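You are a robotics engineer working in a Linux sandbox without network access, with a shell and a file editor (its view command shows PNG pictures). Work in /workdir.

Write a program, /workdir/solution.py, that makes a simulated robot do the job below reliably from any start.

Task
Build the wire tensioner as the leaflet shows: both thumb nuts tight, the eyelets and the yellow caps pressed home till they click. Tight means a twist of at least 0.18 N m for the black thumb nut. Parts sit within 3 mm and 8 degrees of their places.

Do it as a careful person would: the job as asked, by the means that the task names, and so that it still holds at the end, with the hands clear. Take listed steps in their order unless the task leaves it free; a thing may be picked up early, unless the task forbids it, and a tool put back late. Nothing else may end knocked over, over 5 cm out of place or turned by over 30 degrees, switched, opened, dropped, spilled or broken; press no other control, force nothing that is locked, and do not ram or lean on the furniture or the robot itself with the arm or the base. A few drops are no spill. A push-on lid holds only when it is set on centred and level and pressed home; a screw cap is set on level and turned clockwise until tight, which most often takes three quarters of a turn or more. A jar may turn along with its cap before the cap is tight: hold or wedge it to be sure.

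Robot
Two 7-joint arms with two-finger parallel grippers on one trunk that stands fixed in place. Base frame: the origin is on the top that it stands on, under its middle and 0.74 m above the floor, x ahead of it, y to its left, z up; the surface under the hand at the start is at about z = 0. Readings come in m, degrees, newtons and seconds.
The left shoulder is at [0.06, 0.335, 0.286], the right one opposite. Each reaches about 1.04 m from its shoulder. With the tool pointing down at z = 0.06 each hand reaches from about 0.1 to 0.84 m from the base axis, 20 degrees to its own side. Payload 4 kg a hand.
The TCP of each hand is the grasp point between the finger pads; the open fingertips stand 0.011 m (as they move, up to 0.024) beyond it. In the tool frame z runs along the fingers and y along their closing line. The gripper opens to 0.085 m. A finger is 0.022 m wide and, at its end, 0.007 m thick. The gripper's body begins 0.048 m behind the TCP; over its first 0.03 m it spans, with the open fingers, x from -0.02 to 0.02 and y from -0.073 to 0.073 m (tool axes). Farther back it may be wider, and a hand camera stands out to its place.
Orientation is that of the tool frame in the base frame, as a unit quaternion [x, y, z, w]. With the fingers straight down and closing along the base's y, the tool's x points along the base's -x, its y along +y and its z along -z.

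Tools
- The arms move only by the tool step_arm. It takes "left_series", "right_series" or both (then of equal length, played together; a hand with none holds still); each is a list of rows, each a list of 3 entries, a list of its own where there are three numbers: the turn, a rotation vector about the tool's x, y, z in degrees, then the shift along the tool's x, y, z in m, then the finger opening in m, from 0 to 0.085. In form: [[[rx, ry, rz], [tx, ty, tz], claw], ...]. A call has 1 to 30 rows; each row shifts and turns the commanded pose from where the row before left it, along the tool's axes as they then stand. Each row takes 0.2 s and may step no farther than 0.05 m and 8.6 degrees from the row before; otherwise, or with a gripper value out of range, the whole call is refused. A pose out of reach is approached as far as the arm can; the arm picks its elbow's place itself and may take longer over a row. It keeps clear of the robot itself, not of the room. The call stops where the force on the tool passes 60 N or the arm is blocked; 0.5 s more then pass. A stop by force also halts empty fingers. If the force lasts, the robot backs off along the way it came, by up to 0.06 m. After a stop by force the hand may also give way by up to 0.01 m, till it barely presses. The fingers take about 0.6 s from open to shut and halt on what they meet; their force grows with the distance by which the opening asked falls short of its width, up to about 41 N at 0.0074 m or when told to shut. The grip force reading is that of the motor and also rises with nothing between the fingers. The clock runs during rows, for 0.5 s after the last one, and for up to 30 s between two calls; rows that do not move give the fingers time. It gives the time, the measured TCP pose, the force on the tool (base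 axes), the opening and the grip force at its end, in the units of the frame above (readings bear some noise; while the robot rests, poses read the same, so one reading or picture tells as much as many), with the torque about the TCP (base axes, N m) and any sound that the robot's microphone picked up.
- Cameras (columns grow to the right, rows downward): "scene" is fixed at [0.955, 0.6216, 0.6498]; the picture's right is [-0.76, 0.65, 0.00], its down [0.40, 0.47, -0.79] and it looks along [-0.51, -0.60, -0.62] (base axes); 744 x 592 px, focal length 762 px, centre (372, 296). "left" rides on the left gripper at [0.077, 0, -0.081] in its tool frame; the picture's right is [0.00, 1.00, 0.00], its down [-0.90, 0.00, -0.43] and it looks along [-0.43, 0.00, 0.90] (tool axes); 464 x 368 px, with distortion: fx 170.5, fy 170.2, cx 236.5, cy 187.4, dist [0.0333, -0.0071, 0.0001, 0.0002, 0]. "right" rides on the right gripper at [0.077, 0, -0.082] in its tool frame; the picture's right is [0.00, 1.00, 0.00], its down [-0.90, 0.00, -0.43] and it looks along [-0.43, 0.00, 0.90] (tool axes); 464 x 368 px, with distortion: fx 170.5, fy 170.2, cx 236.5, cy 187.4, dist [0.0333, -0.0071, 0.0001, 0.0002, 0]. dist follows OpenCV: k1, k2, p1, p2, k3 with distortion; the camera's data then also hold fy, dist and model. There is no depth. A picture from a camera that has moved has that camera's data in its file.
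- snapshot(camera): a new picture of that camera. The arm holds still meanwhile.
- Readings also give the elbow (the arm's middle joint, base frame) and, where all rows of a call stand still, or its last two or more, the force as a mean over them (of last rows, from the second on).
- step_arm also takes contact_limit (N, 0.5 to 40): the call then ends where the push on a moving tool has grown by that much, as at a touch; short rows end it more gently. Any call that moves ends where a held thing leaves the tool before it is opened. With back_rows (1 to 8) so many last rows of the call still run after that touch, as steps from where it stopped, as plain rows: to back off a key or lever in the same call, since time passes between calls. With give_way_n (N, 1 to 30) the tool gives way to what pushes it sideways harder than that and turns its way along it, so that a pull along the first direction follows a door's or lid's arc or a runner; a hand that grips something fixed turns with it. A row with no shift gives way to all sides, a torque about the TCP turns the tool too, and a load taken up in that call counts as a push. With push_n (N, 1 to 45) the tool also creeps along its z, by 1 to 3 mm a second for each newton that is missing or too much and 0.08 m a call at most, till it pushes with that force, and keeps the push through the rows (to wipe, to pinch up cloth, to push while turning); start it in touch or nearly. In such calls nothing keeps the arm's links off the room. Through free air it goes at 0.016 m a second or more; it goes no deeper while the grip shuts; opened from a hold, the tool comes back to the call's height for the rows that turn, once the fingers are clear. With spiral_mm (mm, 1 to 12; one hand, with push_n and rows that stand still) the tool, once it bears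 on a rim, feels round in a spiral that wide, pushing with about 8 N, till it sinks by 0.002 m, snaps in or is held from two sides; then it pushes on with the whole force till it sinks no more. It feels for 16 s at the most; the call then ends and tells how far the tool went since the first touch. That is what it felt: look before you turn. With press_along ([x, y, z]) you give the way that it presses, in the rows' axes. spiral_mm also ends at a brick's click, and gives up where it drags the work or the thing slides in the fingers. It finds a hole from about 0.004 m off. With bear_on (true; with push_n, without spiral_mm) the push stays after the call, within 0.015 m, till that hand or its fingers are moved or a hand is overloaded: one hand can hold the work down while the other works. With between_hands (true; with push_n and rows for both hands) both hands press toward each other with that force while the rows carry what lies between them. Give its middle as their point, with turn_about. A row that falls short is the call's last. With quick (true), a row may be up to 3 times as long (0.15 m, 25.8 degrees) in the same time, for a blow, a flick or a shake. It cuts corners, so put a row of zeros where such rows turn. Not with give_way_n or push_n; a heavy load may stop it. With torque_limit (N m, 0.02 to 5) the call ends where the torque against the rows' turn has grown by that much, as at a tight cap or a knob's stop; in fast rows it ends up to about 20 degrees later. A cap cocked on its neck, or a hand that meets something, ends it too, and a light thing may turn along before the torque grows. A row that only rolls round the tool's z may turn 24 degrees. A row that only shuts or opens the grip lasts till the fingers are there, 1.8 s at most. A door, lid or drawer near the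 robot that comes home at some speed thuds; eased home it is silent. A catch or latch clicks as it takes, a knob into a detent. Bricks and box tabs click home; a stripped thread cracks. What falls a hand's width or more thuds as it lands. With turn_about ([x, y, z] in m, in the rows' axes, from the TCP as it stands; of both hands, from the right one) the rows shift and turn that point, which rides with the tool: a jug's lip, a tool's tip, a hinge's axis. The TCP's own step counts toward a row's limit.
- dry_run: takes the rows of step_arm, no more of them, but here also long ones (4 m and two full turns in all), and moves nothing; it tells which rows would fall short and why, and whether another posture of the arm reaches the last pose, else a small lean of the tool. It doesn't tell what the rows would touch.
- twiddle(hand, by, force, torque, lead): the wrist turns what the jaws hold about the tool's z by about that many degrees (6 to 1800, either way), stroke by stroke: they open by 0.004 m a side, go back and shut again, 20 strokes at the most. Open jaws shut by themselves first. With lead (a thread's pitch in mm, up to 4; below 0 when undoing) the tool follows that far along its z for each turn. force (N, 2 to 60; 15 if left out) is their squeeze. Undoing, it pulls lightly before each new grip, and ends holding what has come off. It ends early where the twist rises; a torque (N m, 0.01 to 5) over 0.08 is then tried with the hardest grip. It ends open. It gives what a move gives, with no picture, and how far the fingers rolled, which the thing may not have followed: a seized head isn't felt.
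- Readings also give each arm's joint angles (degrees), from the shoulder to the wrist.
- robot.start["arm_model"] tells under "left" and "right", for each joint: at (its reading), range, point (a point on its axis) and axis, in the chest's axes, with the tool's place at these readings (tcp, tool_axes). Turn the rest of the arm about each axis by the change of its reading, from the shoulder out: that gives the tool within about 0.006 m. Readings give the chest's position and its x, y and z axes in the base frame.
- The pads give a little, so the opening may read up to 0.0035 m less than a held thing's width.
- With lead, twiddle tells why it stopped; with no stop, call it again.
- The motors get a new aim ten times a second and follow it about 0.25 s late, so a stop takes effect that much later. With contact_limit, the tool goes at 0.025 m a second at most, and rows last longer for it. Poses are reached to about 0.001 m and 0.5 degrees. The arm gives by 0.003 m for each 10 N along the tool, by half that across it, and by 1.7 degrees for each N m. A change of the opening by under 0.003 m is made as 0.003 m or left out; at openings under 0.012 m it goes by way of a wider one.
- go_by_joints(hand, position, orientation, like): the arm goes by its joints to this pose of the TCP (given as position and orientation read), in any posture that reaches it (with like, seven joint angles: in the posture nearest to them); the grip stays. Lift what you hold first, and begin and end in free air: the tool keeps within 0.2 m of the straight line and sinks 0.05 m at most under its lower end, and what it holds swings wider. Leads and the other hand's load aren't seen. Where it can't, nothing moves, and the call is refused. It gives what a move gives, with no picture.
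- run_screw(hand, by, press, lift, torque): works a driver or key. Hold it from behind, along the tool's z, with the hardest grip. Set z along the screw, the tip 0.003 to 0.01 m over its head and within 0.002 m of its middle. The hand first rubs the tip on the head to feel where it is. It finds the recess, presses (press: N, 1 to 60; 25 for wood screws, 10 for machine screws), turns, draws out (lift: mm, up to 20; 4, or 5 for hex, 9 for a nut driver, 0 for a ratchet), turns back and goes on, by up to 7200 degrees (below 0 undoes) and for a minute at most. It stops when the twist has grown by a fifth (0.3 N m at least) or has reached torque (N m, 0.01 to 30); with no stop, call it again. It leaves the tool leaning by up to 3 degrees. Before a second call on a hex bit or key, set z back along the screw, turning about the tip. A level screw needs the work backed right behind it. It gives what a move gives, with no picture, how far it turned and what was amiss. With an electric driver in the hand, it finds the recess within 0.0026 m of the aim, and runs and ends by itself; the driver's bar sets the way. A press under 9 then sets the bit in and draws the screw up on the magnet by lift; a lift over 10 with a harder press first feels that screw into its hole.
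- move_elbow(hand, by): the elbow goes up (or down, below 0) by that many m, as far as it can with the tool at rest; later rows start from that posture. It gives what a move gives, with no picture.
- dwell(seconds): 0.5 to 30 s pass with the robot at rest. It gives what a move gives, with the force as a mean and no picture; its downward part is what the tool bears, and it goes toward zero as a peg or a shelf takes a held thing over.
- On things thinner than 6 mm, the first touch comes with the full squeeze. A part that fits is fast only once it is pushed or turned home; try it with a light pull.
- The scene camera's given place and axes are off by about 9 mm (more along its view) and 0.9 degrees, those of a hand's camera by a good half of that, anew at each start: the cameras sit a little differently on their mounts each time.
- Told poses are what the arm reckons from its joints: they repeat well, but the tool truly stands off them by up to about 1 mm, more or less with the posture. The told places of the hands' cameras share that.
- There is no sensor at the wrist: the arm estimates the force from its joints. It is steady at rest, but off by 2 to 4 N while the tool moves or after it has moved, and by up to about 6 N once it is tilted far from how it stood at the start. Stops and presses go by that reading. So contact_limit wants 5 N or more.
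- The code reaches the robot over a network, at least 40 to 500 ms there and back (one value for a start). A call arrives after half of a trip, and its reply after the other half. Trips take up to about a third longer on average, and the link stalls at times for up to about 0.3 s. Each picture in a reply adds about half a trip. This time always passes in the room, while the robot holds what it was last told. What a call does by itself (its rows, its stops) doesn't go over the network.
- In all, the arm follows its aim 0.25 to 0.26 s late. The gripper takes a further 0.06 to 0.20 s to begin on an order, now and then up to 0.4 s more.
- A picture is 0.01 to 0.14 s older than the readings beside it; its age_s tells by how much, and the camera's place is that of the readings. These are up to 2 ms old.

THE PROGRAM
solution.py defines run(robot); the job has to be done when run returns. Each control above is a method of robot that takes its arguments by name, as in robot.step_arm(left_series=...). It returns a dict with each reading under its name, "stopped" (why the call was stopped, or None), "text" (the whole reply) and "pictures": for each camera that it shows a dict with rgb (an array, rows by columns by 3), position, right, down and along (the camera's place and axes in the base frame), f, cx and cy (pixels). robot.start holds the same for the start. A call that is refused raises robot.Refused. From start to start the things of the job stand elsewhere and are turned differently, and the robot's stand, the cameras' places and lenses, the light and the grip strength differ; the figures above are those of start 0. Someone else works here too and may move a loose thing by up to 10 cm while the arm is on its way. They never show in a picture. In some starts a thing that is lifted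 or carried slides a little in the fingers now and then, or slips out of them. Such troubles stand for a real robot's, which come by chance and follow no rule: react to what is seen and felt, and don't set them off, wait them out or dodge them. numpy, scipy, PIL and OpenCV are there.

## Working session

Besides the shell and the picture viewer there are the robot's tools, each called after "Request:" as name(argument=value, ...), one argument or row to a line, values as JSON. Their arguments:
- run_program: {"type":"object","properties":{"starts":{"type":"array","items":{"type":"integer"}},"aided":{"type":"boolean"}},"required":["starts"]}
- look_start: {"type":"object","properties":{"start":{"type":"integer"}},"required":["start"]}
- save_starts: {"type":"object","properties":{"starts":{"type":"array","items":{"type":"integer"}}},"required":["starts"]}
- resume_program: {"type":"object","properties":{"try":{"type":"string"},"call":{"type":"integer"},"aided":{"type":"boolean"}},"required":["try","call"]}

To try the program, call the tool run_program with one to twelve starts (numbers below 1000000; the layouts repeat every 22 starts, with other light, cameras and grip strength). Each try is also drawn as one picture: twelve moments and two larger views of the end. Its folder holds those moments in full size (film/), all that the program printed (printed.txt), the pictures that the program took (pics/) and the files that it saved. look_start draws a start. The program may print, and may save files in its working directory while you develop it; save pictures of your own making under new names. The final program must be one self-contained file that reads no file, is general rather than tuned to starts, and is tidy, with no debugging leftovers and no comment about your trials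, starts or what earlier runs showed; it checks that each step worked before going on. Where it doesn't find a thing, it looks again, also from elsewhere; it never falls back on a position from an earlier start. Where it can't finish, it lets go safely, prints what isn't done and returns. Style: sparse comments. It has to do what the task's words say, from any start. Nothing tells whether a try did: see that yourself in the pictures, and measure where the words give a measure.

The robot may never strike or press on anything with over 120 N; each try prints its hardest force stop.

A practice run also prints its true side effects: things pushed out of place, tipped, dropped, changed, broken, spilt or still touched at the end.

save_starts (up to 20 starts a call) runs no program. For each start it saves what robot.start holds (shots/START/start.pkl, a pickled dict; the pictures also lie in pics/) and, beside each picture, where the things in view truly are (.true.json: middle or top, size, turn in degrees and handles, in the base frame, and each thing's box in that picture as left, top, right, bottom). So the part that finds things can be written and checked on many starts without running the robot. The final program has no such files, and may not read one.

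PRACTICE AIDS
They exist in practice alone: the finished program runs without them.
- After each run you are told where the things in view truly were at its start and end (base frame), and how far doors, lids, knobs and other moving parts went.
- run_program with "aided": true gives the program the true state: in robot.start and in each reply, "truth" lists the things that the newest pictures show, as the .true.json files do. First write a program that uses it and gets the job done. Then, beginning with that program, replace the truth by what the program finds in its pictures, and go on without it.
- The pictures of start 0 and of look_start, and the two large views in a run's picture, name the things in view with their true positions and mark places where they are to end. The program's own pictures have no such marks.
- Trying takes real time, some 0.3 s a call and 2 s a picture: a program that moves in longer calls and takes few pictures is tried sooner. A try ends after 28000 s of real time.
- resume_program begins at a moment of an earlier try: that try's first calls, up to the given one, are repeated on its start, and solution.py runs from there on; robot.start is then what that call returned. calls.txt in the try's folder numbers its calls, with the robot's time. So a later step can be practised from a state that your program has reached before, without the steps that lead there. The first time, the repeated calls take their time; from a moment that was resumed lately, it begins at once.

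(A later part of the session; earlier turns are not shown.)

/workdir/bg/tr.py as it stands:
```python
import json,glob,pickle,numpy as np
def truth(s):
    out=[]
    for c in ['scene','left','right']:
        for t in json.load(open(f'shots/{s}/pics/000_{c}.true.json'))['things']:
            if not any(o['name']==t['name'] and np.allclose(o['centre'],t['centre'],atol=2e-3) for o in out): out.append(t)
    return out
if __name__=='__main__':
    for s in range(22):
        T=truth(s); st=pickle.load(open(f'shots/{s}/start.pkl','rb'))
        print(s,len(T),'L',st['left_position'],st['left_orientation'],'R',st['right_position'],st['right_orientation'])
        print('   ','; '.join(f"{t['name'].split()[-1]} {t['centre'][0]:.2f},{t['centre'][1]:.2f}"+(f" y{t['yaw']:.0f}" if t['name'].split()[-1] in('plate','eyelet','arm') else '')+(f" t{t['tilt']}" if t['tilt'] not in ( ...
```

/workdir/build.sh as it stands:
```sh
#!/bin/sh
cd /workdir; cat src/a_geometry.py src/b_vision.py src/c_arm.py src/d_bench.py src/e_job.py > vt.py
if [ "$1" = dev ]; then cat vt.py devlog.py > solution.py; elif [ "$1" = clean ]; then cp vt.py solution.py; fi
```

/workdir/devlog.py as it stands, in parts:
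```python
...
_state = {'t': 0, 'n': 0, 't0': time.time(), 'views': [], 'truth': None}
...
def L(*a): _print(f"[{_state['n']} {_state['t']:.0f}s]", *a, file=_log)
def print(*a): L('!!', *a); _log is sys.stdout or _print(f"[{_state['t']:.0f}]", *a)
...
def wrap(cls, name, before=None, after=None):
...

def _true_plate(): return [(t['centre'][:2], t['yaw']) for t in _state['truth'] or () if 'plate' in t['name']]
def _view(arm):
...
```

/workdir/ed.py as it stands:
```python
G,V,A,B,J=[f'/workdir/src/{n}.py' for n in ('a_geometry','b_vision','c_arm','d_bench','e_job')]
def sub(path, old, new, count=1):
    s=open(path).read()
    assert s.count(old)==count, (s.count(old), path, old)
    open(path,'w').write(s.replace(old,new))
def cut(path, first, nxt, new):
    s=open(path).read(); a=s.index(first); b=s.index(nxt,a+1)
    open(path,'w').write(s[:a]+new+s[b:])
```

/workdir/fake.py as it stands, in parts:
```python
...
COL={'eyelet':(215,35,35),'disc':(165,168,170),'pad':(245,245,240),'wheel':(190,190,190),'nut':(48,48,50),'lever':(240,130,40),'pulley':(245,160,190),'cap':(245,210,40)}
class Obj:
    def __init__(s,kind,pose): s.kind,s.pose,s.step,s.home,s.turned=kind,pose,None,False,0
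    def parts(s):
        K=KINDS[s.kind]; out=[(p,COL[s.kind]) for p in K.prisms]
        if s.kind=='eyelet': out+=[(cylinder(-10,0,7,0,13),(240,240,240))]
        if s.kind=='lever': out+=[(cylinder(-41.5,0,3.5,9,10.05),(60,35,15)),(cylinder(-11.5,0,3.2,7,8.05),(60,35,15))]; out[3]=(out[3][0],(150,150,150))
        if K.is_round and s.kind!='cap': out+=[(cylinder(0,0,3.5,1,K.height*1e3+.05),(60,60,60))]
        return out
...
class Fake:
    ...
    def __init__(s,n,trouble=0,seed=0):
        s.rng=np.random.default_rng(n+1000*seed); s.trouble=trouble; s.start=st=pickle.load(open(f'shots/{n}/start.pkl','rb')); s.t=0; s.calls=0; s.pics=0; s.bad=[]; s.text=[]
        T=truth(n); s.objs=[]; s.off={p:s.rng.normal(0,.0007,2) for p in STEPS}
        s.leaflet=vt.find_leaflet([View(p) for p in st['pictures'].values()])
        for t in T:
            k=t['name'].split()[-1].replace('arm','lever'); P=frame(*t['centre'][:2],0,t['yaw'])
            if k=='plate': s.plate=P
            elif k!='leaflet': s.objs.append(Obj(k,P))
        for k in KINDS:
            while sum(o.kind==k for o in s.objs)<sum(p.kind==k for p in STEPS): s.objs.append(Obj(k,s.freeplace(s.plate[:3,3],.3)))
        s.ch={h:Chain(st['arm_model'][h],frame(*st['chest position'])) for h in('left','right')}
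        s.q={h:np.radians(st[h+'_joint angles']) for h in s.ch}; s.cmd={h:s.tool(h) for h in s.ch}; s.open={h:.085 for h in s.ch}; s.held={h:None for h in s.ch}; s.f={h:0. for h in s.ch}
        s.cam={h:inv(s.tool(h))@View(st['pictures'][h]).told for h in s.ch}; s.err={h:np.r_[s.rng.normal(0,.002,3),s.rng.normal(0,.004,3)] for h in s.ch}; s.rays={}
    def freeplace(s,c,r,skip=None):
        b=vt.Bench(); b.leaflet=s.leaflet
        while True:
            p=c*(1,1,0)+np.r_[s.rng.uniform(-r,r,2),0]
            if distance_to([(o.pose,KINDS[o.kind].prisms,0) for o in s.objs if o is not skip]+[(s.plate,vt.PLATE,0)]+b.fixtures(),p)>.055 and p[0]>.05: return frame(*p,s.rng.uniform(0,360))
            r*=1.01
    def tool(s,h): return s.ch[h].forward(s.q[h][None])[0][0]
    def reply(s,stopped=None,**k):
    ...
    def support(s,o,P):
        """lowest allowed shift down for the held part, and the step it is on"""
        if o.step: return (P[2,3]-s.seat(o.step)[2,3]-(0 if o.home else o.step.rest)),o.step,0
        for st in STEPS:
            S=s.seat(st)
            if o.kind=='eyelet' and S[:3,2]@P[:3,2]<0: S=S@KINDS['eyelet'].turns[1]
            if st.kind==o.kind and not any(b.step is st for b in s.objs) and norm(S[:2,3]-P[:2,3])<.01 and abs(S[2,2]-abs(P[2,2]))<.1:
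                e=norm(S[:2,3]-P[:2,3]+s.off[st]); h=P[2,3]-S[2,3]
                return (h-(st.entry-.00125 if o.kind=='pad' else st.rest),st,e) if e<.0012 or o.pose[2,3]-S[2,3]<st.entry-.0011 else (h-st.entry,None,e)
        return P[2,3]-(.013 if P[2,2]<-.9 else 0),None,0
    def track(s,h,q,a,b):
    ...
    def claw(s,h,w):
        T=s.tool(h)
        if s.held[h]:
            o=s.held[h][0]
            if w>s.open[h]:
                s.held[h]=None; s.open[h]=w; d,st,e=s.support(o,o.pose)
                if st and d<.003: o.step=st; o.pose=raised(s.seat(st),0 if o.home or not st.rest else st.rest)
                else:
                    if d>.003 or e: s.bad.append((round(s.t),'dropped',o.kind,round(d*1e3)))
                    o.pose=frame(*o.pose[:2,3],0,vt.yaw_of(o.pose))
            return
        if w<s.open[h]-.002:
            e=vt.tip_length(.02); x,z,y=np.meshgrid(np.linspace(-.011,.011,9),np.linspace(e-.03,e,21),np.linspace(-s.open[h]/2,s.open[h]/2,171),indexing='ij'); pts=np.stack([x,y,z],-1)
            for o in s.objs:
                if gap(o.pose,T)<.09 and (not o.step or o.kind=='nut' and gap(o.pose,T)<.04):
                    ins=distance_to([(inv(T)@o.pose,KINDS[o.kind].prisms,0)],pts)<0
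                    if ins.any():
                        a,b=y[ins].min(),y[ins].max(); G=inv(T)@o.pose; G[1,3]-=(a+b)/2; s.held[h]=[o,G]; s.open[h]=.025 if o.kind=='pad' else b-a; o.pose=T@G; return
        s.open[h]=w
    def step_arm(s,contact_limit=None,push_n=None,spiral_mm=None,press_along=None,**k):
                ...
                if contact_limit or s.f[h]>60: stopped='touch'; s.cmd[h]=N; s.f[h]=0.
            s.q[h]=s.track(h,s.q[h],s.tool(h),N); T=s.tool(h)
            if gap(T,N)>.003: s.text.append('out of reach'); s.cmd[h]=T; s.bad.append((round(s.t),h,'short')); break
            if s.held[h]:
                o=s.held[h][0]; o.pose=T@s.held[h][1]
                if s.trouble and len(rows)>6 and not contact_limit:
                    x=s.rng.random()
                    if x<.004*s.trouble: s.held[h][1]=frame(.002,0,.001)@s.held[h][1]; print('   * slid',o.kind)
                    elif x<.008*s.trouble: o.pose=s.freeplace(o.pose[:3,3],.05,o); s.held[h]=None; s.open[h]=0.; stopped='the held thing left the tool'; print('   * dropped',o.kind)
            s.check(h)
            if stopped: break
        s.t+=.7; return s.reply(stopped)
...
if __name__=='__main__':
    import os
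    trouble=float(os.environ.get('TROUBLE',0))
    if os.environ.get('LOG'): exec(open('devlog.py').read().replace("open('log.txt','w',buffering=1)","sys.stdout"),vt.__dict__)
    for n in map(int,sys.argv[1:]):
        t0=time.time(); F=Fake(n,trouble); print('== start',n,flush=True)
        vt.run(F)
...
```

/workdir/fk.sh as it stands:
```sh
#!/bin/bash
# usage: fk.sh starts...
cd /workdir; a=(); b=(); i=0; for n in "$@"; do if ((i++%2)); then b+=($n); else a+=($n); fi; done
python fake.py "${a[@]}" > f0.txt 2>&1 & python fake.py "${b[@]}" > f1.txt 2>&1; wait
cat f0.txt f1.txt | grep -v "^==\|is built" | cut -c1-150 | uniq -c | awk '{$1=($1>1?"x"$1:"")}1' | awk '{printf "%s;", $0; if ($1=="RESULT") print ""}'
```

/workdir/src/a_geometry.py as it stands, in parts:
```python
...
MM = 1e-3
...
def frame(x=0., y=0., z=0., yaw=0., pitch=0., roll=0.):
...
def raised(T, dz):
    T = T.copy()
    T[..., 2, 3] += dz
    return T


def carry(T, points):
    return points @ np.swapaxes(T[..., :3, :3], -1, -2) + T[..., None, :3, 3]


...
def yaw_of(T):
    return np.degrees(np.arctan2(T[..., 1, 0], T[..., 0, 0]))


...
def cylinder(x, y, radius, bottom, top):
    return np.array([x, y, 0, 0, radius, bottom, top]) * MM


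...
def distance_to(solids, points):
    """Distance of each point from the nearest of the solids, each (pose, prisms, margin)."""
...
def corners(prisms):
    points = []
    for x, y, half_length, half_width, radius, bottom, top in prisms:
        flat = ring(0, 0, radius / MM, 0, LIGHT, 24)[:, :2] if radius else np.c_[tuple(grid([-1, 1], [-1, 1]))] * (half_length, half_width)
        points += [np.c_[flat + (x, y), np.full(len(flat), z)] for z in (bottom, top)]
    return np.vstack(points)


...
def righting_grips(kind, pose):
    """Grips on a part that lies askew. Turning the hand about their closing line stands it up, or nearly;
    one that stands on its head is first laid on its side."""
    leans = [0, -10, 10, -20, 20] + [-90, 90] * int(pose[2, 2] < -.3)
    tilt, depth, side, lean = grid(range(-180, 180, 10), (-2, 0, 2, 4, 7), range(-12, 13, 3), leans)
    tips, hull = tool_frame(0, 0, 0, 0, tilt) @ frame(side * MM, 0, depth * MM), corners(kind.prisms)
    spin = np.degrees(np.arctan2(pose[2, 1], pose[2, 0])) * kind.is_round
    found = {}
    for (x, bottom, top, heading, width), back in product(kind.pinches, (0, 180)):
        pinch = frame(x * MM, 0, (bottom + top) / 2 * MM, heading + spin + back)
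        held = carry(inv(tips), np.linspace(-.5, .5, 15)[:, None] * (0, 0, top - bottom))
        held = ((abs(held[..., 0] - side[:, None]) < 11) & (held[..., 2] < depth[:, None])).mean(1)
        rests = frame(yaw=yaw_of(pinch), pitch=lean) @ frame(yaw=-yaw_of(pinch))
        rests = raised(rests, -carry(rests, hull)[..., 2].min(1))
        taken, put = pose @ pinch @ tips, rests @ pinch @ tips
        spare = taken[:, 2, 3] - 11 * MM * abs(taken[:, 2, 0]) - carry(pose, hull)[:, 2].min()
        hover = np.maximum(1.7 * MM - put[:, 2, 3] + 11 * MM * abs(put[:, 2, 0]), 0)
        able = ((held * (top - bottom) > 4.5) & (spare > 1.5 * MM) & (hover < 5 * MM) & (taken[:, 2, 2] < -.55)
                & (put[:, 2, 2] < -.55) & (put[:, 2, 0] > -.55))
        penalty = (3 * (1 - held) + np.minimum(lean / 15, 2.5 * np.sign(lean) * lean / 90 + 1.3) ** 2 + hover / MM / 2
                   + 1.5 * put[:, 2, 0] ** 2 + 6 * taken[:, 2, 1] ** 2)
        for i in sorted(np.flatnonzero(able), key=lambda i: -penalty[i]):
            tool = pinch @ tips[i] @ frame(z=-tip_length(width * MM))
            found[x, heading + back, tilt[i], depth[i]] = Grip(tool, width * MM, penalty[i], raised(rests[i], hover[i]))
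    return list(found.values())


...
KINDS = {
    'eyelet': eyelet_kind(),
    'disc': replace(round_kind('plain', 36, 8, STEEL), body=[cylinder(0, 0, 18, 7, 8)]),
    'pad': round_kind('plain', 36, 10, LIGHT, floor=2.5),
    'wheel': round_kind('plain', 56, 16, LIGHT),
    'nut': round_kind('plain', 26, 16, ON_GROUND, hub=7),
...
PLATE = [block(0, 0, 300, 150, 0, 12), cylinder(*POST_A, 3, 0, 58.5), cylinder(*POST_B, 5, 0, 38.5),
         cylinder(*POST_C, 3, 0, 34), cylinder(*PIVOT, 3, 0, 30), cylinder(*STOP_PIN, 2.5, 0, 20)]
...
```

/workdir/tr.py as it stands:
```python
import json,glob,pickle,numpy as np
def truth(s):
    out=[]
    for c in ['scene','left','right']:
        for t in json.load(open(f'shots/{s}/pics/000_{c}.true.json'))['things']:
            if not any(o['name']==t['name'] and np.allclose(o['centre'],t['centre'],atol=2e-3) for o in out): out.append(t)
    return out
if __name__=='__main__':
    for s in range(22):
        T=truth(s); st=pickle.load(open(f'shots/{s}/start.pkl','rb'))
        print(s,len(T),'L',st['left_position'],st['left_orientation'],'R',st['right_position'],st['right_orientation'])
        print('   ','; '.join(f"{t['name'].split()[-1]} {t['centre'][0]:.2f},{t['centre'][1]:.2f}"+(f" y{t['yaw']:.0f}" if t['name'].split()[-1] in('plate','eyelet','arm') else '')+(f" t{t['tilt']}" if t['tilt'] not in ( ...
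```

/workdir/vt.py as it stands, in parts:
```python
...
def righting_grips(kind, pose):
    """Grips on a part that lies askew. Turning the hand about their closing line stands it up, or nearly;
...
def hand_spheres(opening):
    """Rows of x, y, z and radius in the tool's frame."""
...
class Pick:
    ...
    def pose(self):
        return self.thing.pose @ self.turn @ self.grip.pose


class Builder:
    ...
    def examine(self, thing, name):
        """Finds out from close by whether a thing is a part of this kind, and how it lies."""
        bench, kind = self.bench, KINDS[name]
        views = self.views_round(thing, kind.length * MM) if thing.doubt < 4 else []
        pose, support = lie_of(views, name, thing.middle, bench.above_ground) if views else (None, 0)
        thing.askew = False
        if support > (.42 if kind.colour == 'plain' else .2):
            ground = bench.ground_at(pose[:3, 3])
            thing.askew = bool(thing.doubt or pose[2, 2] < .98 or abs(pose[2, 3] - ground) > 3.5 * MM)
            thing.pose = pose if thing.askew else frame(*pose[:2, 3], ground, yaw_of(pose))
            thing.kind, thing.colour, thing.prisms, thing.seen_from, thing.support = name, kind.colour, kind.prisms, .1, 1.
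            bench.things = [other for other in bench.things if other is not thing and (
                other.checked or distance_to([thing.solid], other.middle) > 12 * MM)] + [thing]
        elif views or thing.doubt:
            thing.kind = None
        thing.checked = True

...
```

```bash
cd /workdir; cat > e9.py <<'E'
from ed import *
sub(G,"np.minimum(lean / 15, 2.5 * np.sign(lean) * lean / 90 + 1.3) ** 2","np.minimum((lean / 15) ** 2, 8)")
F='/workdir/fake.py'
sub(F,"if K.is_round and s.kind!='cap': out+=[(cylinder(0,0,3.5,1,K.height*1e3+.05),(60,60,60))]","if K.is_round: out+=[(cylinder(0,0,3.3,-.05,K.height*1e3+(.05 if s.kind!='cap' else -5)),(60,60,60) if s.kind!='nut' else (15,15,15))]")
sub(F,"(cylinder(-41.5,0,3.5,9,10.05),(60,35,15)),(cylinder(-11.5,0,3.2,7,8.05)","(cylinder(-41.5,0,3.5,-.05,10.05),(60,35,15)),(cylinder(-11.5,0,3.2,-.05,8.05)")
sub(F,"if s.kind=='eyelet': out+=[(cylinder(-10,0,7,0,13),(240,240,240))]","if s.kind=='eyelet': out+=[(cylinder(-10,0,7,0,13),(240,240,240))]; out[1]=(out[1][0],(170,170,170))")
sub(F,"return P[2,3]-(.013 if P[2,2]<-.9 else 0),None,0","return s.clear(o,P),None,0")
sub(F,"o.pose=frame(*o.pose[:2,3],0,vt.yaw_of(o.pose))","s.settle(o)")
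sub(F,"    def tool(s,h)",'''    def clear(s,o,P):
        c=carry(P,vt.corners(KINDS[o.kind].prisms)); on=distance_to([(s.plate,vt.PLATE[:1],0)],c*(1,1,0)+(0,0,.006))<0
        return (c[:,2]-.012*on).min()
    def settle(s,o):
        K=KINDS[o.kind]; up=o.pose[2,:3]; mid=frame(z=K.height/2)
        ups=[np.array([0,0,1.]),np.array([0,0,-1.])]+([up*(1,1,0)/(norm(up[:2])+1e-9)] if K.is_round else [np.array([0,1.,0]),np.array([0,-1.,0])])
        u=max(ups,key=lambda u:u@up-.2*(u[2]==0)-2*(o.kind=='lever' and u[2]<0)); R=frame(); R[:3,:3]=Rotation.align_vectors([up],[u])[0].as_matrix()
        P=o.pose@mid@R@inv(mid); o.pose=raised(P,-s.clear(o,P)); print('   * lies',o.kind,round(np.degrees(np.arccos(o.pose[2,2].clip(-1,1))))) if abs(up[2])<.99 or u[2]<1 else 0
    def tumble(s,o):
        P=s.freeplace(o.pose[:3,3],.05,o)
        if s.rng.random()<.3 and o.kind not in('lever','wheel'): P=s.plate@frame(*[(-.1,.02),(-.03,-.04),(.1,-.04),(-.05,.05)][s.rng.integers(4)]); print('   * on the plate')
        P[:3,:3]=Rotation.random(None,s.rng).as_matrix(); o.pose=P; s.settle(o)
    def tool(s,h)''')
sub(F,"elif x<.008*s.trouble: o.pose=s.freeplace(o.pose[:3,3],.05,o); s.held","elif x<.008*s.trouble+DROP*(o.drops<1) and not o.step and T[2,3]>.09: o.drops+=1; s.tumble(o); s.held")
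sub(F,"class Obj:\n","import os\nDROP=float(os.environ.get('DROP',0))\nclass Obj:\n    drops=0\n")
sub(F,"and abs(S[2,2]-abs(P[2,2]))<.1:","and abs(S[2,2]-(abs(P[2,2]) if KINDS[o.kind].reversible else P[2,2]))<.03+.07*(o.kind=='eyelet'):")
D='/workdir/devlog.py'
sub(D,"def _true_plate()","""wrap(Builder, 'examine', after=lambda r, s, t, name: L('  examined', name, '->', t.kind, P(t.pose), 'askew' if t.askew else '', f'tilt {np.degrees(np.arccos(t.pose[2, 2].clip(-1, 1))):.0f} doubt {t.doubt}', [(x['name'][-8:], x['centre'], x['tilt']) for x in _state['truth'] or () if norm(t.middle - x['centre']) < .03]))
wrap(Builder, 'search', before=lambda s, name, known: L('  search for', name, known))
def _true_plate()""")
E
python e9.py && ./build.sh dev && time TROUBLE=.001 DROP=.05 ./fk.sh 0 1
```

```text
 * lies eyelet 0; * dropped eyelet; the eyelet slipped out of the fingers; * lies eyelet 0; * dropped eyelet; the eyelet slipped out of the fingers; * lies disc 90; * dropped disc; the disc slipped out of the fingers; * lies disc 0; the disc needs another grip; * lies wheel 90; * dropped wheel; the wheel slipped out of the fingers; * go_by_joints; * lies wheel 0; the wheel needs another grip; * on the plate; * lies cap 0; * dropped cap; the cap slipped out of the fingers; * lies cap 90; * lies cap 0; RESULT 0 ok t 1182 calls 564 pics 129 cpu 76 [];
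 * lies eyelet 0; * dropped eyelet; the eyelet slipped out of the fingers; the eyelet needs another grip;x4 the fingers missed the eyelet; found no eyelet that can be taken and fitted; the eyelet needs another grip; the fingers missed the eyelet; the eyelet needs another grip; the fingers missed the eyelet; the eyelet needs another grip; the fingers missed the eyelet; the eyelet needs another grip; the fingers missed the eyelet; found no eyelet that can be taken and fitted; the eyelet needs another grip; the fingers missed the eyelet; the eyelet needs another grip; the disc needs another grip; * lies pad 90; * dropped pad; the pad slipped out of the fingers; * lies pad 0; the pad needs another grip; the lever needs another grip; RESULT 1 ok t 1605 calls 769 pics 197 cpu 96 [(475, 'right', 'thing', -9), (439, 'left', 'thing', -9)];
real	1m36.410s
user	2m42.647s
sys	0m8.783s
```

```bash
cd /workdir; LOG=1 TROUBLE=.001 DROP=.05 timeout 60 python fake.py 1 > l1.txt 2>&1; grep -v "flew\|move_elbow" l1.txt | cut -c1-170 | sed -n 4,42p
```

```text
[30 61s] BEARINGS (533.7,178.0,0.0 y-0.2) lever 231,-269; pulley 444,-285; eyelet 426,-214; cap 276,-116; cap 112,54; pulley 465,-145; cap 495,92; pad 120,131; disc 91,20
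[30 61s] STEP eyelet in the IN slot real 6
[30 61s]   pick left eyelet (426.3,-214.3,0.0 y58.0) (424,-218,25 h-122 t0) aside e4.1 s0.91 w0.86
[36 76s]     feel free [-0.1  0.   0. ] F 0.0
[38 78s]   took (426.1,-214.1,0.0 y57.6) s1.00 op 22.0 in hand [-0.  0.  0.]
[42 84s]     feel touch [ 0.  -0.   0.5] F 0.0
[42 84s]     let go, part at (425.0,-50.0,-0.5 y60.0)
[46 87s]   aside (423,-54,106 h-120 t0)
[46 87s]   pick left eyelet (425.0,-50.2,0.0 y59.8) (417,-64,25 h60 t50) direct e2.8 s1.00 w0.88
[51 99s]     feel free [-0.1  0.1 -0. ] F 0.0
[54 102s]   took (424.7,-49.9,0.0 y60.4) s1.00 op 21.8 in hand [ 0.  0. -0.]
   * lies eyelet 0
   * dropped eyelet
[55 105s] !! the eyelet slipped out of the fingers
[55 105s] STEP eyelet in the IN slot real 8
[55 105s]     let go, part at (356.2,139.5,134.2 y-10.3)
[56 106s]   search for eyelet 1
[64 116s]   examined eyelet -> eyelet (442.9,4.9,0.0 y-64.8)  tilt 0 doubt 0 []
[64 116s]   pick left eyelet (442.9,4.9,0.0 y-64.8) (442,6,28 h-65 t-15) aside e4.0 s1.00 w0.88
[68 125s]     feel free [ 0.1  0.  -0. ] F 0.0
[70 127s]   took (443.3,4.6,0.0 y-64.6) s0.89 op 21.8 in hand [-0.  0. -0.]
[75 135s]     feel touch [-0.  -0.1  1.1] F 0.0
[75 135s]     let go, part at (425.0,-0.1,0.1 y-120.0)
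[79 138s]   aside (420,-8,106 h-120 t-15)
[79 138s]   pick left eyelet (425.2,-0.1,0.0 y-120.0) (433,14,25 h-120 t50) direct e2.8 s0.87 w0.88
[85 149s]     feel free [ 0.   0.1 -0. ] F 0.0
[88 152s]   took (425.5,0.3,0.0 y-120.2) s1.00 op 22.0 in hand [-0.  0.  0.]
[90 155s]     plate (294.7,99.9,0.0 y-90.2) [] uncovered 0 lever 
[95 162s]     search True -5.0,-0.0:-0.2/14 -0.0,-0.0:4.0/0
[95 162s]     threaded True [-0.  -0.   4.2] rest 4.0 entry 9.0
[98 165s]     step_arm {} (260.1,213.1,39.0 y-90.2) F [0, 0, np.float64(13.246491280894299)] op 0.02202941176470588 q  ['heard: snap']
[99 166s]     press 26 True 6.2/13 6.2/20 2.2/13 2.2/3
[99 166s]     let go, part at (260.2,238.5,23.2 y17.2)
[101 168s] STEP eyelet in the OUT slot real 12
[102 169s]   pick right eyelet (449.8,194.3,0.0 y44.9) (447,191,25 h45 t0) aside e4.3 s0.76 w0.85
[105 179s] !! the eyelet needs another grip
[105 179s] STEP eyelet in the OUT slot real 13
[105 179s]   pick left eyelet (450.0,195.0,0.0 y44.6) (443,188,28 h-135 t-30) aside e5.9 s0.89 w0.85
[111 197s]     feel free [0.1 0.  0. ] F 0.0
```

```bash
cd /workdir; grep -v "flew\|move_elbow\|feel\|STEP" l1.txt | cut -c1-150 | sed -n 30,62p; python - <<'E'
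from tr import truth
print([(t['name'][-8:],t['centre'],t['yaw']) for t in truth(1)])
E
```

```text
[105 179s] !! the eyelet needs another grip
[105 179s]   pick left eyelet (450.0,195.0,0.0 y44.6) (443,188,28 h-135 t-30) aside e5.9 s0.89 w0.85
[113 199s] !! the fingers missed the eyelet
[121 212s]   examined eyelet -> eyelet (450.1,195.4,0.5 y42.1) askew tilt 2 doubt 1 []
[121 212s]   pick left eyelet (450.1,195.4,0.5 y42.1) (449,193,29 h43 t-19) aside e0.3 s1.00 w0.85
[128 226s] !! the fingers missed the eyelet
[137 241s]   examined eyelet -> eyelet (450.0,194.9,0.3 y46.6) askew tilt 1 doubt 2 []
[137 241s]   pick left eyelet (450.0,194.9,0.3 y46.6) (453,198,27 h47 t1) aside e2.1 s1.00 w0.85
[143 250s] !! the fingers missed the eyelet
[150 261s]   examined eyelet -> eyelet (450.2,195.0,0.1 y45.8) askew tilt 2 doubt 3 []
[150 261s]   pick left eyelet (450.2,195.0,0.1 y45.8) (448,193,28 h-134 t28) aside e3.4 s1.00 w0.85
[159 280s] !! the fingers missed the eyelet
[160 281s]   examined eyelet -> None (450.2,195.0,0.1 y45.8)  tilt 2 doubt 4 []
[160 281s]   search for eyelet 0
[162 285s]   examined eyelet -> None (449.9,194.8,0.0 y44.8)  tilt 0 doubt 4 []
[164 287s]   examined eyelet -> None (449.7,194.4,0.0 y-135.1)  tilt 0 doubt 4 []
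[166 289s]   examined eyelet -> None (449.8,194.4,0.0 y-135.3)  tilt 0 doubt 4 []
[168 291s]   examined eyelet -> None (450.6,194.7,0.0 y44.5)  tilt 0 doubt 4 []
[170 293s]   examined eyelet -> None (454.8,198.5,0.0 y44.6)  tilt 0 doubt 4 []
[172 296s]   examined eyelet -> None (451.0,194.2,0.0 y-136.5)  tilt 0 doubt 4 []
[174 302s]   examined eyelet -> None (449.5,193.3,0.0 y46.6)  tilt 0 doubt 4 []
[176 304s]   examined eyelet -> None (452.5,202.3,0.0 y-116.0)  tilt 0 doubt 4 []
[188 341s]   examined eyelet -> None (454.7,199.5,0.0 y44.7)  tilt 0 doubt 4 []
[192 346s]   examined eyelet -> None (449.0,194.1,0.0 y-135.3)  tilt 0 doubt 4 []
[195 352s] !! found no eyelet that can be taken and fitted
[208 374s]   located 4 (295.0,100.0,0.0 y-90.1) [-0.9 -3.2  0.4] [ 0.04 -0.31 -0.11]
[215 385s]   examined eyelet -> eyelet (450.0,195.2,0.0 y47.1)  tilt 0 doubt 0 []
[215 385s]   pick right eyelet (450.0,195.2,0.0 y47.1) (450,195,24 h137 t0) aside e4.5 s1.00 w0.87
[217 388s] !! the eyelet needs another grip
[217 388s]   pick left eyelet (450.0,195.1,0.0 y45.0) (444,189,28 h45 t25) aside e7.1 s0.96 w0.87
[227 410s] !! the fingers missed the eyelet
[234 422s]   examined eyelet -> eyelet (449.9,195.2,0.2 y45.6) askew tilt 0 doubt 1 []
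[234 422s]   pick left eyelet (449.9,195.2,0.2 y45.6) (448,197,27 h-44 t-20) aside e-1.0 s1.00 w0.87
[('er plate', [0.295, 0.1, 0.029], -90.0), ('ure disc', [0.435, 0.176, 0.004], -158.0), ('iper pad', [0.121, 0.131, 0.005], 15.0), ('iper pad', [0.489, 0.397, 0.005], -39.0), ('ure disc', [0.091, 0.203, 0.004], 168.0), ('on wheel', [0.217, 0.344, 0.008], -173.0), ('ncer arm', [0.231, -0.269, 0.016], 177.0), ('e pulley', [0.444, -0.285, 0.006], -130.0), ('e pulley', [0.465, -0.145, 0.006], 60.0), ('humb nut', [0.327, 0.299, 0.008], -24.0), ('humb nut', [0.403, 0.316, 0.008], 42.0), ('ning cap', [0.276, -0.116, 0.007], 60.0), ('ning cap', [0.495, 0.092, 0.007], -30.0), ('ning cap', [0.112, 0.054, 0.007], -131.0), ('e eyelet', [0.45, 0.195, 0.012], 45.0), ('e eyelet', [0.426, -0.214, 0.007], 58.0)]
```

```bash
cd /workdir; sed -i "s/P=frame(\*t\['centre'\]\[:2\],0,t\['yaw'\])/P=frame(*t['centre'][:2],.0055*(k=='eyelet' and t['centre'][2]>.01),t['yaw'])/; s/; print('   \* lies',o.kind,round(np.degrees(np.arccos(o.pose\[2,2\].clip(-1,1))))) if abs(up\[2\])<.99 or u\[2\]<1 else 0/; u[2]<1 and print('   * lies',round(np.degrees(np.arccos(o.pose[2,2].clip(-1,1)))))/; s/; print('   \* dropped',o.kind)$//" fake.py; sed -i 's/uniq -c/sed "s,the \\(.*\\) slipped out of the fingers,SLIP \\1,; s,needs another grip,regrip," | uniq -c/' fk.sh; time TROUBLE=.001 DROP=.07 ./fk.sh 1 2 3 4 5 6 7 8 9 10
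```

```text
Still running in the background as job /tmp/bash_jobs.1000/62263026f705 (pid 6270).
```

```bash
cat /tmp/bash_jobs.1000/62263026f705/stdout /tmp/bash_jobs.1000/62263026f705/stderr
```

```text
 SLIP eyelet;x2 the eyelet regrip; * lies 90; SLIP eyelet; * lies 180; SLIP eyelet; * lies 180; the disc regrip; * lies 180; * on the plate; * lies 180; SLIP disc; the disc regrip;x2 * lies 180; the upper steel disc has not stayed on;x21 found no disc that can be taken and fitted; not done: upper steel disc, tension wheel, thumb nut over the discs, thumb nut over the wheel, dancer arm, pulley on the plate, pulley on the dancer a; RESULT 1 FAILED t 2333 calls 1295 pics 544 cpu 215 [(394, 'dropped', 'disc', 6)];
 * go_by_joints; * lies 180; SLIP eyelet;x2 * lies 180; SLIP eyelet; * on the plate; * lies 90; SLIP pad;x2 found no pad that can be taken and fitted; the pad is not where it was;x2 found no pad that can be taken and fitted; the pad is not where it was; found no pad that can be taken and fitted; the pad is not where it was; found no pad that can be taken and fitted; the pad is not where it was; found no pad that can be taken and fitted; the pad is not where it was; found no pad that can be taken and fitted; the pad is not where it was; found no pad that can be taken and fitted; the pad is not where it was; found no pad that can be taken and fitted; the pad is not where it was;x2 found no pad that can be taken and fitted; the pad is not where it was; found no pad that can be taken and fitted; the pad is not where it was; not done: upper pad, upper steel disc, tension wheel, thumb nut over the discs, thumb nut over the wheel, dancer arm, pulley on the plate, pulley on t; RESULT 3 FAILED t 1027 calls 648 pics 264 cpu 124 [];
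 * go_by_joints; * lies 90; SLIP eyelet; * lies 180; SLIP eyelet; * lies 180; * on the plate; * lies 180; SLIP pad; the pad regrip; * lies 180; SLIP nut; the nut regrip;x3 no clear way for the left arm; * lies 90; SLIP lever; RESULT 5 ok t 1220 calls 587 pics 128 cpu 85 [];
 * go_by_joints; * lies 90; SLIP eyelet; * on the plate; * lies 90; SLIP eyelet;x2 * lies 180; * on the plate; SLIP pad; the pad regrip; * lies 180; SLIP disc; the disc regrip; * lies 180; the upper steel disc has not stayed on;x21 found no disc that can be taken and fitted; not done: upper steel disc, tension wheel, thumb nut over the discs, thumb nut over the wheel, dancer arm, pulley on the plate, pulley on the dancer a; RESULT 7 FAILED t 2619 calls 1461 pics 607 cpu 228 [(540, 'dropped', 'disc', 6)];
 * go_by_joints; * lies 180; SLIP eyelet; * lies 180; * lies 90; SLIP eyelet; * lies 90; SLIP pad; * lies 180; * lies 90; SLIP disc; * lies 180; the disc regrip; * lies 180; the upper steel disc has not stayed on;x21 found no disc that can be taken and fitted; not done: upper steel disc, tension wheel, thumb nut over the discs, thumb nut over the wheel, dancer arm, pulley on the plate, pulley on the dancer a; RESULT 9 FAILED t 2429 calls 1319 pics 535 cpu 168 [(554, 'dropped', 'disc', 6)];
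 * lies 90; SLIP eyelet; * on the plate; * lies 90; SLIP eyelet;x24 found no eyelet that can be taken and fitted; not done: eyelet in the OUT slot, lower steel disc, lower pad, upper pad, upper steel disc, tension wheel, thumb nut over the discs, thumb nut over th; RESULT 2 FAILED t 813 calls 546 pics 236 cpu 91 [];
 * on the plate; * lies 180; SLIP eyelet; * lies 180; SLIP eyelet; the lever regrip; RESULT 4 ok t 991 calls 446 pics 87 cpu 37 [];
 * go_by_joints; * lies 180; SLIP eyelet;x2 * lies 180; SLIP eyelet; * lies 180; SLIP disc; the disc regrip; * lies 90; SLIP nut; the nut regrip; * lies 90; SLIP pulley; * lies 180; the pulley regrip; * lies 180; * lies 90; SLIP pulley; * lies 180; the pulley regrip; * lies 180; the pulley on the dancer arm has not stayed on;x2 * lies 180; the pulley on the dancer arm has not stayed on;x2 * lies 180; the pulley on the dancer arm has not stayed on;x2 * lies 180; the pulley on the dancer arm has not stayed on;x2 * lies 180; the pulley on the dancer arm has not stayed on;x2 * lies 180; the pulley on the dancer arm has not stayed on;x2 * lies 180; the pulley on the dancer arm has not stayed on;x2 * lies 180; the pulley on the dancer arm has not stayed on;x2 * lies 180; the pulley on the dancer arm has not stayed on;x2 * lies 180; the pulley on the dancer arm has not stayed on;x2 * lies 180; the pulley on the dancer arm has not stayed on;x2 * lies 180; the pulley on the dancer arm has not stayed on;x2 * lies 180; the pulley on the dancer arm has not stayed on;x2 * lies 180; the pulley on the dancer arm has not stayed on;x2 * lies 180; the pulley on the dancer arm has not stayed on;x2 * lies 180; the pulley on the dancer arm has not stayed on;x2 * lies 180; the pulley on the dancer arm has not stayed on;x2 * lies 180; the pulley on the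 dancer arm has not stayed on;x2 * lies 180; the pulley on the dancer arm has not stayed on;x2 * lies 180; the pulley on the dancer arm has not stayed on;x2 * lies 180; the pulley on the dancer arm has not stayed on;x2 * lies 180; the pulley on the dancer arm has not stayed on; not done: pulley on the dancer arm, cap over the plate pulley, cap on the pivot, cap on the dancer arm; RESULT 6 FAILED t 3004 calls 1698 pics 483 cpu 198 [(1125, 'dropped', 'pulley', 10), (2785, 'left', 'thing', -2)];
 * go_by_joints; SLIP eyelet; * on the plate; * lies 180; SLIP eyelet; * lies 180; * lies 90; SLIP pad; the pad regrip; * lies 90; SLIP pad; the pad regrip; SLIP disc; the disc regrip; * lies 90; SLIP nut; the nut regrip; the lever regrip; * lies 90; SLIP pulley; * lies 180; the pulley regrip; * lies 180; SLIP pulley; the pulley regrip; * on the plate; SLIP cap; the cap regrip; RESULT 8 FAILED t 1524 calls 749 pics 167 cpu 93 [(1316, 'dropped', 'pulley', 10)];
 * lies 90; SLIP eyelet;x2 * go_by_joints; * on the plate; * lies 180; SLIP nut;x2 found no nut that can be taken and fitted; * lies 90; the nut regrip; * lies 90; SLIP pulley; the pulley regrip; * lies 180; SLIP pulley; the pulley regrip; * lies 180; the pulley on the dancer arm has not stayed on; the pulley does not look as it should;x2 * lies 180; the pulley on the dancer arm has not stayed on; the pulley does not look as it should;x2 * lies 180; the pulley on the dancer arm has not stayed on; the pulley does not look as it should;x2 * lies 180; the pulley on the dancer arm has not stayed on; the pulley does not look as it should;x2 * lies 180; the pulley on the dancer arm has not stayed on; the pulley does not look as it should;x2 * lies 180; the pulley on the dancer arm has not stayed on; the pulley does not look as it should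;x2 * lies 180; the pulley on the dancer arm has not stayed on; the pulley does not look as it should;x2 * lies 180; the pulley on the dancer arm has not stayed on; the pulley does not look as it should;x2 * lies 180; the pulley on the dancer arm has not stayed on;x2 * lies 180; the pulley on the dancer arm has not stayed on; the pulley does not look as it should;x2 * lies 180; the pulley on the dancer arm has not stayed on; the pulley does not look as it should;x2 * lies 180; the pulley on the dancer arm has not stayed on; not done: pulley on the dancer arm, cap over the plate pulley, cap on the pivot, cap on the dancer arm; RESULT 10 FAILED t 2027 calls 1117 pics 337 cpu 165 [(1138, 'dropped', 'pulley', 10)];

real	13m39.764s
user	23m12.859s
sys	0m55.870s
```

```bash
cd /workdir; cat > e9.py <<'E'
from ed import *
sub(J,"frame(*pose[:2, 3], ground, yaw_of(pose))","frame(*pose[:2, 3], ground, 0 if kind.is_round else yaw_of(pose))")
F='/workdir/fake.py'
sub(F,"P=o.pose@mid@R@inv(mid); o.pose","P=o.pose@mid@R@frame(roll=180*(K.reversible and u[2]<0))@inv(mid); u=abs(u) if K.reversible else u; o.pose")
sub(F,"u[2]<1 and print(","u[2]<1 and print(")
sub(F,"                if st and d<.003: o.step=st;","                if st and d<.003: o.step=st;")
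sub(F,"        if o.step: return (P[2,3]","        if KINDS[o.kind].is_round and KINDS[o.kind].reversible and P[2,2]<0: P=P@frame(z=KINDS[o.kind].height,roll=180)\n        if o.step: return (P[2,3]")
sub(F,"o.pose=P; s.settle(o)","o.pose=P; s.settle(o); os.environ.get('LOG') and print('   * at',(carry(o.pose,np.array([[0,0,.006]]))[0]*1e3).round())")
E
python e9.py && ./build.sh dev; for n in 2 3; do (LOG=1 TROUBLE=.001 DROP=.07 timeout 50 python fake.py $n > l$n.txt 2>&1 &) ; done; sleep 51; for n in 2 3; do grep -v "flew\|move_elbow\|feel\|STEP" l$n.txt | grep -A14 "on the plate" | cut -c1-150 | head -16; done
```

```text
   * on the plate
   * lies 90
   * at [645. -92.  23.]
[50 88s] !! the eyelet slipped out of the fingers
[50 88s]     let go, part at (606.5,-53.5,77.2 y-110.5)
[51 89s]   search for eyelet 1
[60 100s]   examined eyelet -> eyelet (638.9,-88.7,23.0 y-117.4) askew tilt 90 doubt 0 []
[60 100s]   pick right eyelet (638.9,-88.7,23.0 y-117.4) (633,-86,39 h153 t-30) aside e0.6 s1.00 w0.70
[66 110s]   took (638.9,-88.7,23.0 y-117.4) s1.00 op 39.9 in hand [ 0.  0. -0.]
[72 123s]     let go, part at (574.9,150.0,1.7 y90.0)
[77 128s]   aside (532,150,90 h0 t50)
[84 140s]   examined eyelet -> eyelet (576.3,149.9,0.0 y88.6)  tilt 0 doubt 0 []
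[84 140s]   pick right eyelet (576.3,149.9,0.0 y88.6) (576,134,25 h89 t50) direct e2.4 s1.00 w0.88
[93 154s]   took (576.2,150.0,0.0 y89.2) s1.00 op 21.8 in hand [-0.  0. -0.]
[96 159s]     plate (550.0,-55.0,0.0 y0.0) [] uncovered 0 lever 
   * on the plate
   * lies 90
   * at [260.  30.  30.]
[194 305s] !! the pad slipped out of the fingers
[194 305s]     let go, part at (429.6,19.6,86.0 y37.6)
[195 306s]   search for pad 0
[203 317s]   examined pad -> pad (264.1,29.9,29.9 y88.8) askew tilt 90 doubt 0 []
[203 317s] !! found no pad that can be taken and fitted
[214 331s]   located 4 (295.0,0.0,0.0 y-90.0) [-5.7  1.9 -2. ] [-0.4   0.06  0.2 ]
[214 331s]   search for pad 0
[224 346s]   examined pad -> pad (255.9,255.0,0.0 y0.0)  tilt 0 doubt 0 []
[224 346s]   pick right pad (255.9,255.0,0.0 y0.0) (256,255,25 h75 t0) aside e4.0 s1.00 w0.67
[226 350s] !! the pad is not where it was
[226 350s]   search for pad 0
[239 370s]   examined pad -> pad (264.0,30.2,30.3 y-90.1) askew tilt 90 doubt 0 []
```

```bash
cd /workdir; cat > t_g.py <<'E'
from vt import *
import time
def rest(k,P):
    return raised(P,-carry(P,corners(KINDS[k].prisms))[:,2].min())
for k,pitch,roll in [('pad',90,0),('disc',90,0),('wheel',90,0),('pulley',90,0),('cap',90,0),('cap',180,0),('cap',158,0),('nut',90,0),('nut',46,0),('nut',180,0),('nut',140,0),('eyelet',0,90),('eyelet',-90,0),('eyelet',0,40),('lever',0,90),('lever',19,0),('lever',0,20),('lever',10,180),('pad',25,0),('wheel',15,0),('disc',0,0)]:
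    t=time.time(); G=righting_grips(KINDS[k],rest(k,frame(pitch=pitch,roll=roll))); P=rest(k,frame(pitch=pitch,roll=roll)); o=[]
    for g in sorted(G,key=lambda g:g.penalty):
        a,b=P@g.pose,g.rest@g.pose; H=hand_spheres(g.opening)
        room=min((carry(a,H[:,:3])[:,2]-H[:,3]).min(),(carry(b,H[:,:3])[:,2]-H[:,3]).min()); own=(distance_to([(P,KINDS[k].prisms,0)],carry(a,H[:,:3]))-H[:,3]).min()
        if min(room,own)>0: o.append(f"{np.degrees(np.arcsin(a[2,0])):.0f}>{np.degrees(np.arcsin(b[2,0])):.0f}/{np.degrees(np.arccos(g.rest[2,2].clip(-1,1))):.0f}:{g.penalty:.1f}")
    print(k,pitch,roll,len(G),len(o),f'{time.time()-t:.1f}s',' '.join(o[:3]),'|',sorted({int(x.split('>')[0]) for x in o}))
E
python t_g.py
```

```text
pad 90 0 24 20 0.1s 50>-30/10:0.8 -40>40/10:1.1 -30>50/10:1.4 | [-40, -30, -20, 40, 50]
disc 90 0 18 15 0.1s 50>-30/10:1.1 -30>50/10:1.3 50>-30/10:1.4 | [-40, -30, -20, 40, 50]
wheel 90 0 28 28 0.1s 50>-30/10:0.8 -50>30/10:0.8 -40>40/10:1.1 | [-50, -40, -30, -20, 40, 50]
pulley 90 0 24 20 0.1s -40>40/10:1.1 50>-30/10:1.3 -30>50/10:1.5 | [-40, -30, -20, 40, 50]
cap 90 0 18 14 0.1s 50>-30/10:2.6 50>-30/10:2.8 50>-20/20:3.0 | [-40, -30, -20, 40, 50]
cap 180 0 6 4 0.1s -40>50/90:12.4 -40>50/90:12.4 -40>50/90:12.5 | [-40]
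cap 158 0 16 15 0.1s 48>-20/90:8.8 48>-20/90:9.8 -48>20/90:9.8 | [-48, -38, -28, -18, 38, 48]
nut 90 0 18 15 0.1s 50>-30/10:0.8 -40>40/10:1.1 -30>50/10:1.3 | [-40, -30, -20, 40, 50]
nut 46 0 52 48 0.1s 46>0/0:0.0 -46>0/0:0.0 36>-10/0:0.0 | [-46, -36, -26, -16, -6, -4, 4, 6, 14, 16, 24, 26, 36, 46, 56]
nut 180 0 2 0 0.1s  | []
nut 140 0 33 30 0.1s 50>0/90:8.0 50>0/90:8.0 50>0/90:8.0 | [-40, -30, -20, -10, 0, 20, 30, 40, 50]
eyelet 0 90 14 11 0.1s -30>50/10:2.0 40>-30/20:2.4 -40>30/20:2.4 | [-40, -30, -20, 40, 50]
eyelet -90 0 24 20 0.1s -40>40/10:1.3 50>-30/10:1.5 -30>50/10:1.5 | [-40, -30, -20, 40, 50]
eyelet 0 40 120 45 0.2s 40>0/0:0.0 -40>0/0:0.0 50>10/0:0.0 | [-40, -30, -20, -10, 0, 10, 20, 30, 40, 50]
lever 0 90 24 16 0.3s 50>-30/10:0.8 -40>50/0:1.1 50>-30/10:1.2 | [-40, -30, -20, 40, 50]
lever 19 0 268 266 0.5s -9>0/10:0.4 -29>-0/10:0.4 -29>-0/10:0.4 | [-49, -46, -39, -37, -31, -29, -28, -21, -19, -11, -9, -1, 0, 1, 9, 11, 19, 21, 28, 29, 31, 37, 39, 41, 46, 49, 51]
lever 0 20 224 80 0.4s 20>0/0:0.0 -20>0/0:0.0 10>-10/0:0.0 | [-50, -40, -30, -20, -10, 0, 10, 20, 30, 40, 50]
lever 10 180 51 45 0.4s -50>30/90:8.4 -50>30/90:8.4 -50>30/90:8.4 | [-50, -40, -30, 50]
pad 25 0 80 76 0.1s 25>0/0:0.7 -25>0/0:0.7 15>-0/10:0.8 | [-45, -35, -25, -15, -5, 5, 15, 25, 35, 45, 55]
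wheel 15 0 108 103 0.1s 15>0/0:0.5 -15>0/0:0.5 45>20/10:0.6 | [-45, -35, -25, -15, -5, 5, 15, 25, 35, 45, 55]
disc 0 0 6 6 0.1s 0>0/0:0.8 0>0/0:0.8 -10>-10/0:0.9 | [-10, 0, 10]
```

```bash
cd /workdir; cat > e9.py <<'E'
from ed import *
sub(G,"    leans = [0, -10, 10, -20, 20] + [-90, 90] * int(pose[2, 2] < -.3)\n","""    leans = np.arange(-100, 101, 10)
    leans = leans[(abs(leans) < min(10 + 12 * kind.width * MM / kind.height, 45)) | (abs(leans) >= 80) & (pose[2, 2] < .3)]
""")
sub(G,"np.minimum((lean / 15) ** 2, 8)","np.minimum((lean / 20) ** 2, 8 + abs(abs(lean) - 90) / 10)")
sub(G,"""stands it up, or nearly;
    one that stands on its head is first laid on its side.\"\"\"""","""stands it up, or nearly;
    where that can't be done at once, it is first laid on its side.\"\"\"""")
E
python e9.py && ./build.sh dev; python t_g.py | cut -c1-150
```

```text
pad 90 0 84 80 0.3s 50>-30/10:0.6 -40>40/10:0.9 -30>50/10:1.2 | [-40, -30, -20, -10, 0, 10, 20, 30, 40, 50]
disc 90 0 63 60 0.2s 50>-30/10:0.9 -30>50/10:1.1 50>-30/10:1.2 | [-40, -30, -20, -10, 0, 10, 20, 30, 40, 50]
wheel 90 0 91 91 0.3s 50>-30/10:0.6 -50>30/10:0.6 -40>40/10:0.9 | [-50, -40, -30, -20, -10, 0, 10, 20, 30, 40, 50]
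pulley 90 0 84 80 0.2s -40>40/10:0.9 50>-30/10:1.1 -30>50/10:1.3 | [-40, -30, -20, -10, 0, 10, 20, 30, 40, 50]
cap 90 0 80 76 0.2s 50>-20/20:2.2 50>-30/10:2.4 50>-20/20:2.6 | [-40, -30, -20, -10, 0, 10, 20, 30, 40, 50]
cap 180 0 16 12 0.1s 50>-30/100:11.5 50>-30/100:11.5 50>-30/100:11.6 | [-40, -30, 50]
cap 158 0 31 27 0.1s 48>-20/90:8.8 48>-10/100:9.4 -48>10/100:9.4 | [-48, -38, -28, -18, -8, 28, 38, 48]
nut 90 0 68 65 0.2s 50>-30/10:0.6 -40>40/10:0.9 -30>50/10:1.1 | [-40, -30, -20, -10, 0, 10, 20, 30, 40, 50]
nut 46 0 52 48 0.1s 46>0/0:0.0 -46>0/0:0.0 36>-10/0:0.0 | [-46, -36, -26, -16, -6, -4, 4, 6, 14, 16, 24, 26, 36, 46, 56]
nut 180 0 8 6 0.1s 50>-30/100:10.0 50>-30/100:10.0 -40>40/100:11.5 | [-40, -30, 50]
nut 140 0 39 36 0.2s 50>0/90:8.0 50>0/90:8.0 50>0/90:8.0 | [-40, -30, -20, -10, 0, 10, 20, 30, 40, 50]
eyelet 0 90 63 60 0.3s 40>-30/20:1.6 -40>30/20:1.6 50>-20/20:1.6 | [-40, -30, -20, -10, 0, 10, 20, 30, 40, 50]
eyelet -90 0 84 80 0.3s -40>40/10:1.1 50>-30/10:1.3 -30>50/10:1.3 | [-40, -30, -20, -10, 0, 10, 20, 30, 40, 50]
eyelet 0 40 126 51 0.2s 40>0/0:0.0 -40>0/0:0.0 50>10/0:0.0 | [-40, -30, -20, -10, 0, 10, 20, 30, 40, 50]
lever 0 90 84 67 0.8s 50>-30/10:0.6 50>-30/10:1.0 -40>40/10:1.1 | [-40, -30, -20, -10, 0, 10, 20, 30, 40, 50]
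lever 19 0 277 274 0.6s -9>0/10:0.2 -9>0/10:0.2 -29>-0/10:0.2 | [-49, -46, -41, -39, -37, -31, -29, -28, -21, -19, -11, -9, -1, 0, 1, 9, 11, 19, 21, 2
lever 0 20 228 84 0.5s 20>0/0:0.0 -20>0/0:0.0 30>10/0:0.0 | [-50, -40, -30, -20, -10, 0, 10, 20, 30, 40, 50]
lever 10 180 84 72 0.8s -50>30/90:8.4 -50>30/90:8.4 -50>30/90:8.4 | [-50, -40, -30, -20, 40, 50]
pad 25 0 92 88 0.2s 35>0/10:0.6 15>-0/10:0.6 -15>0/10:0.6 | [-45, -35, -25, -15, -5, 5, 15, 25, 35, 45, 55]
wheel 15 0 116 107 0.2s -15>-20/10:0.4 45>20/10:0.4 -45>-20/10:0.4 | [-45, -35, -25, -15, -5, 5, 15, 25, 35, 45, 55]
disc 0 0 6 6 0.1s 0>0/0:0.8 0>0/0:0.8 10>10/0:0.9 | [-10, 0, 10]
```

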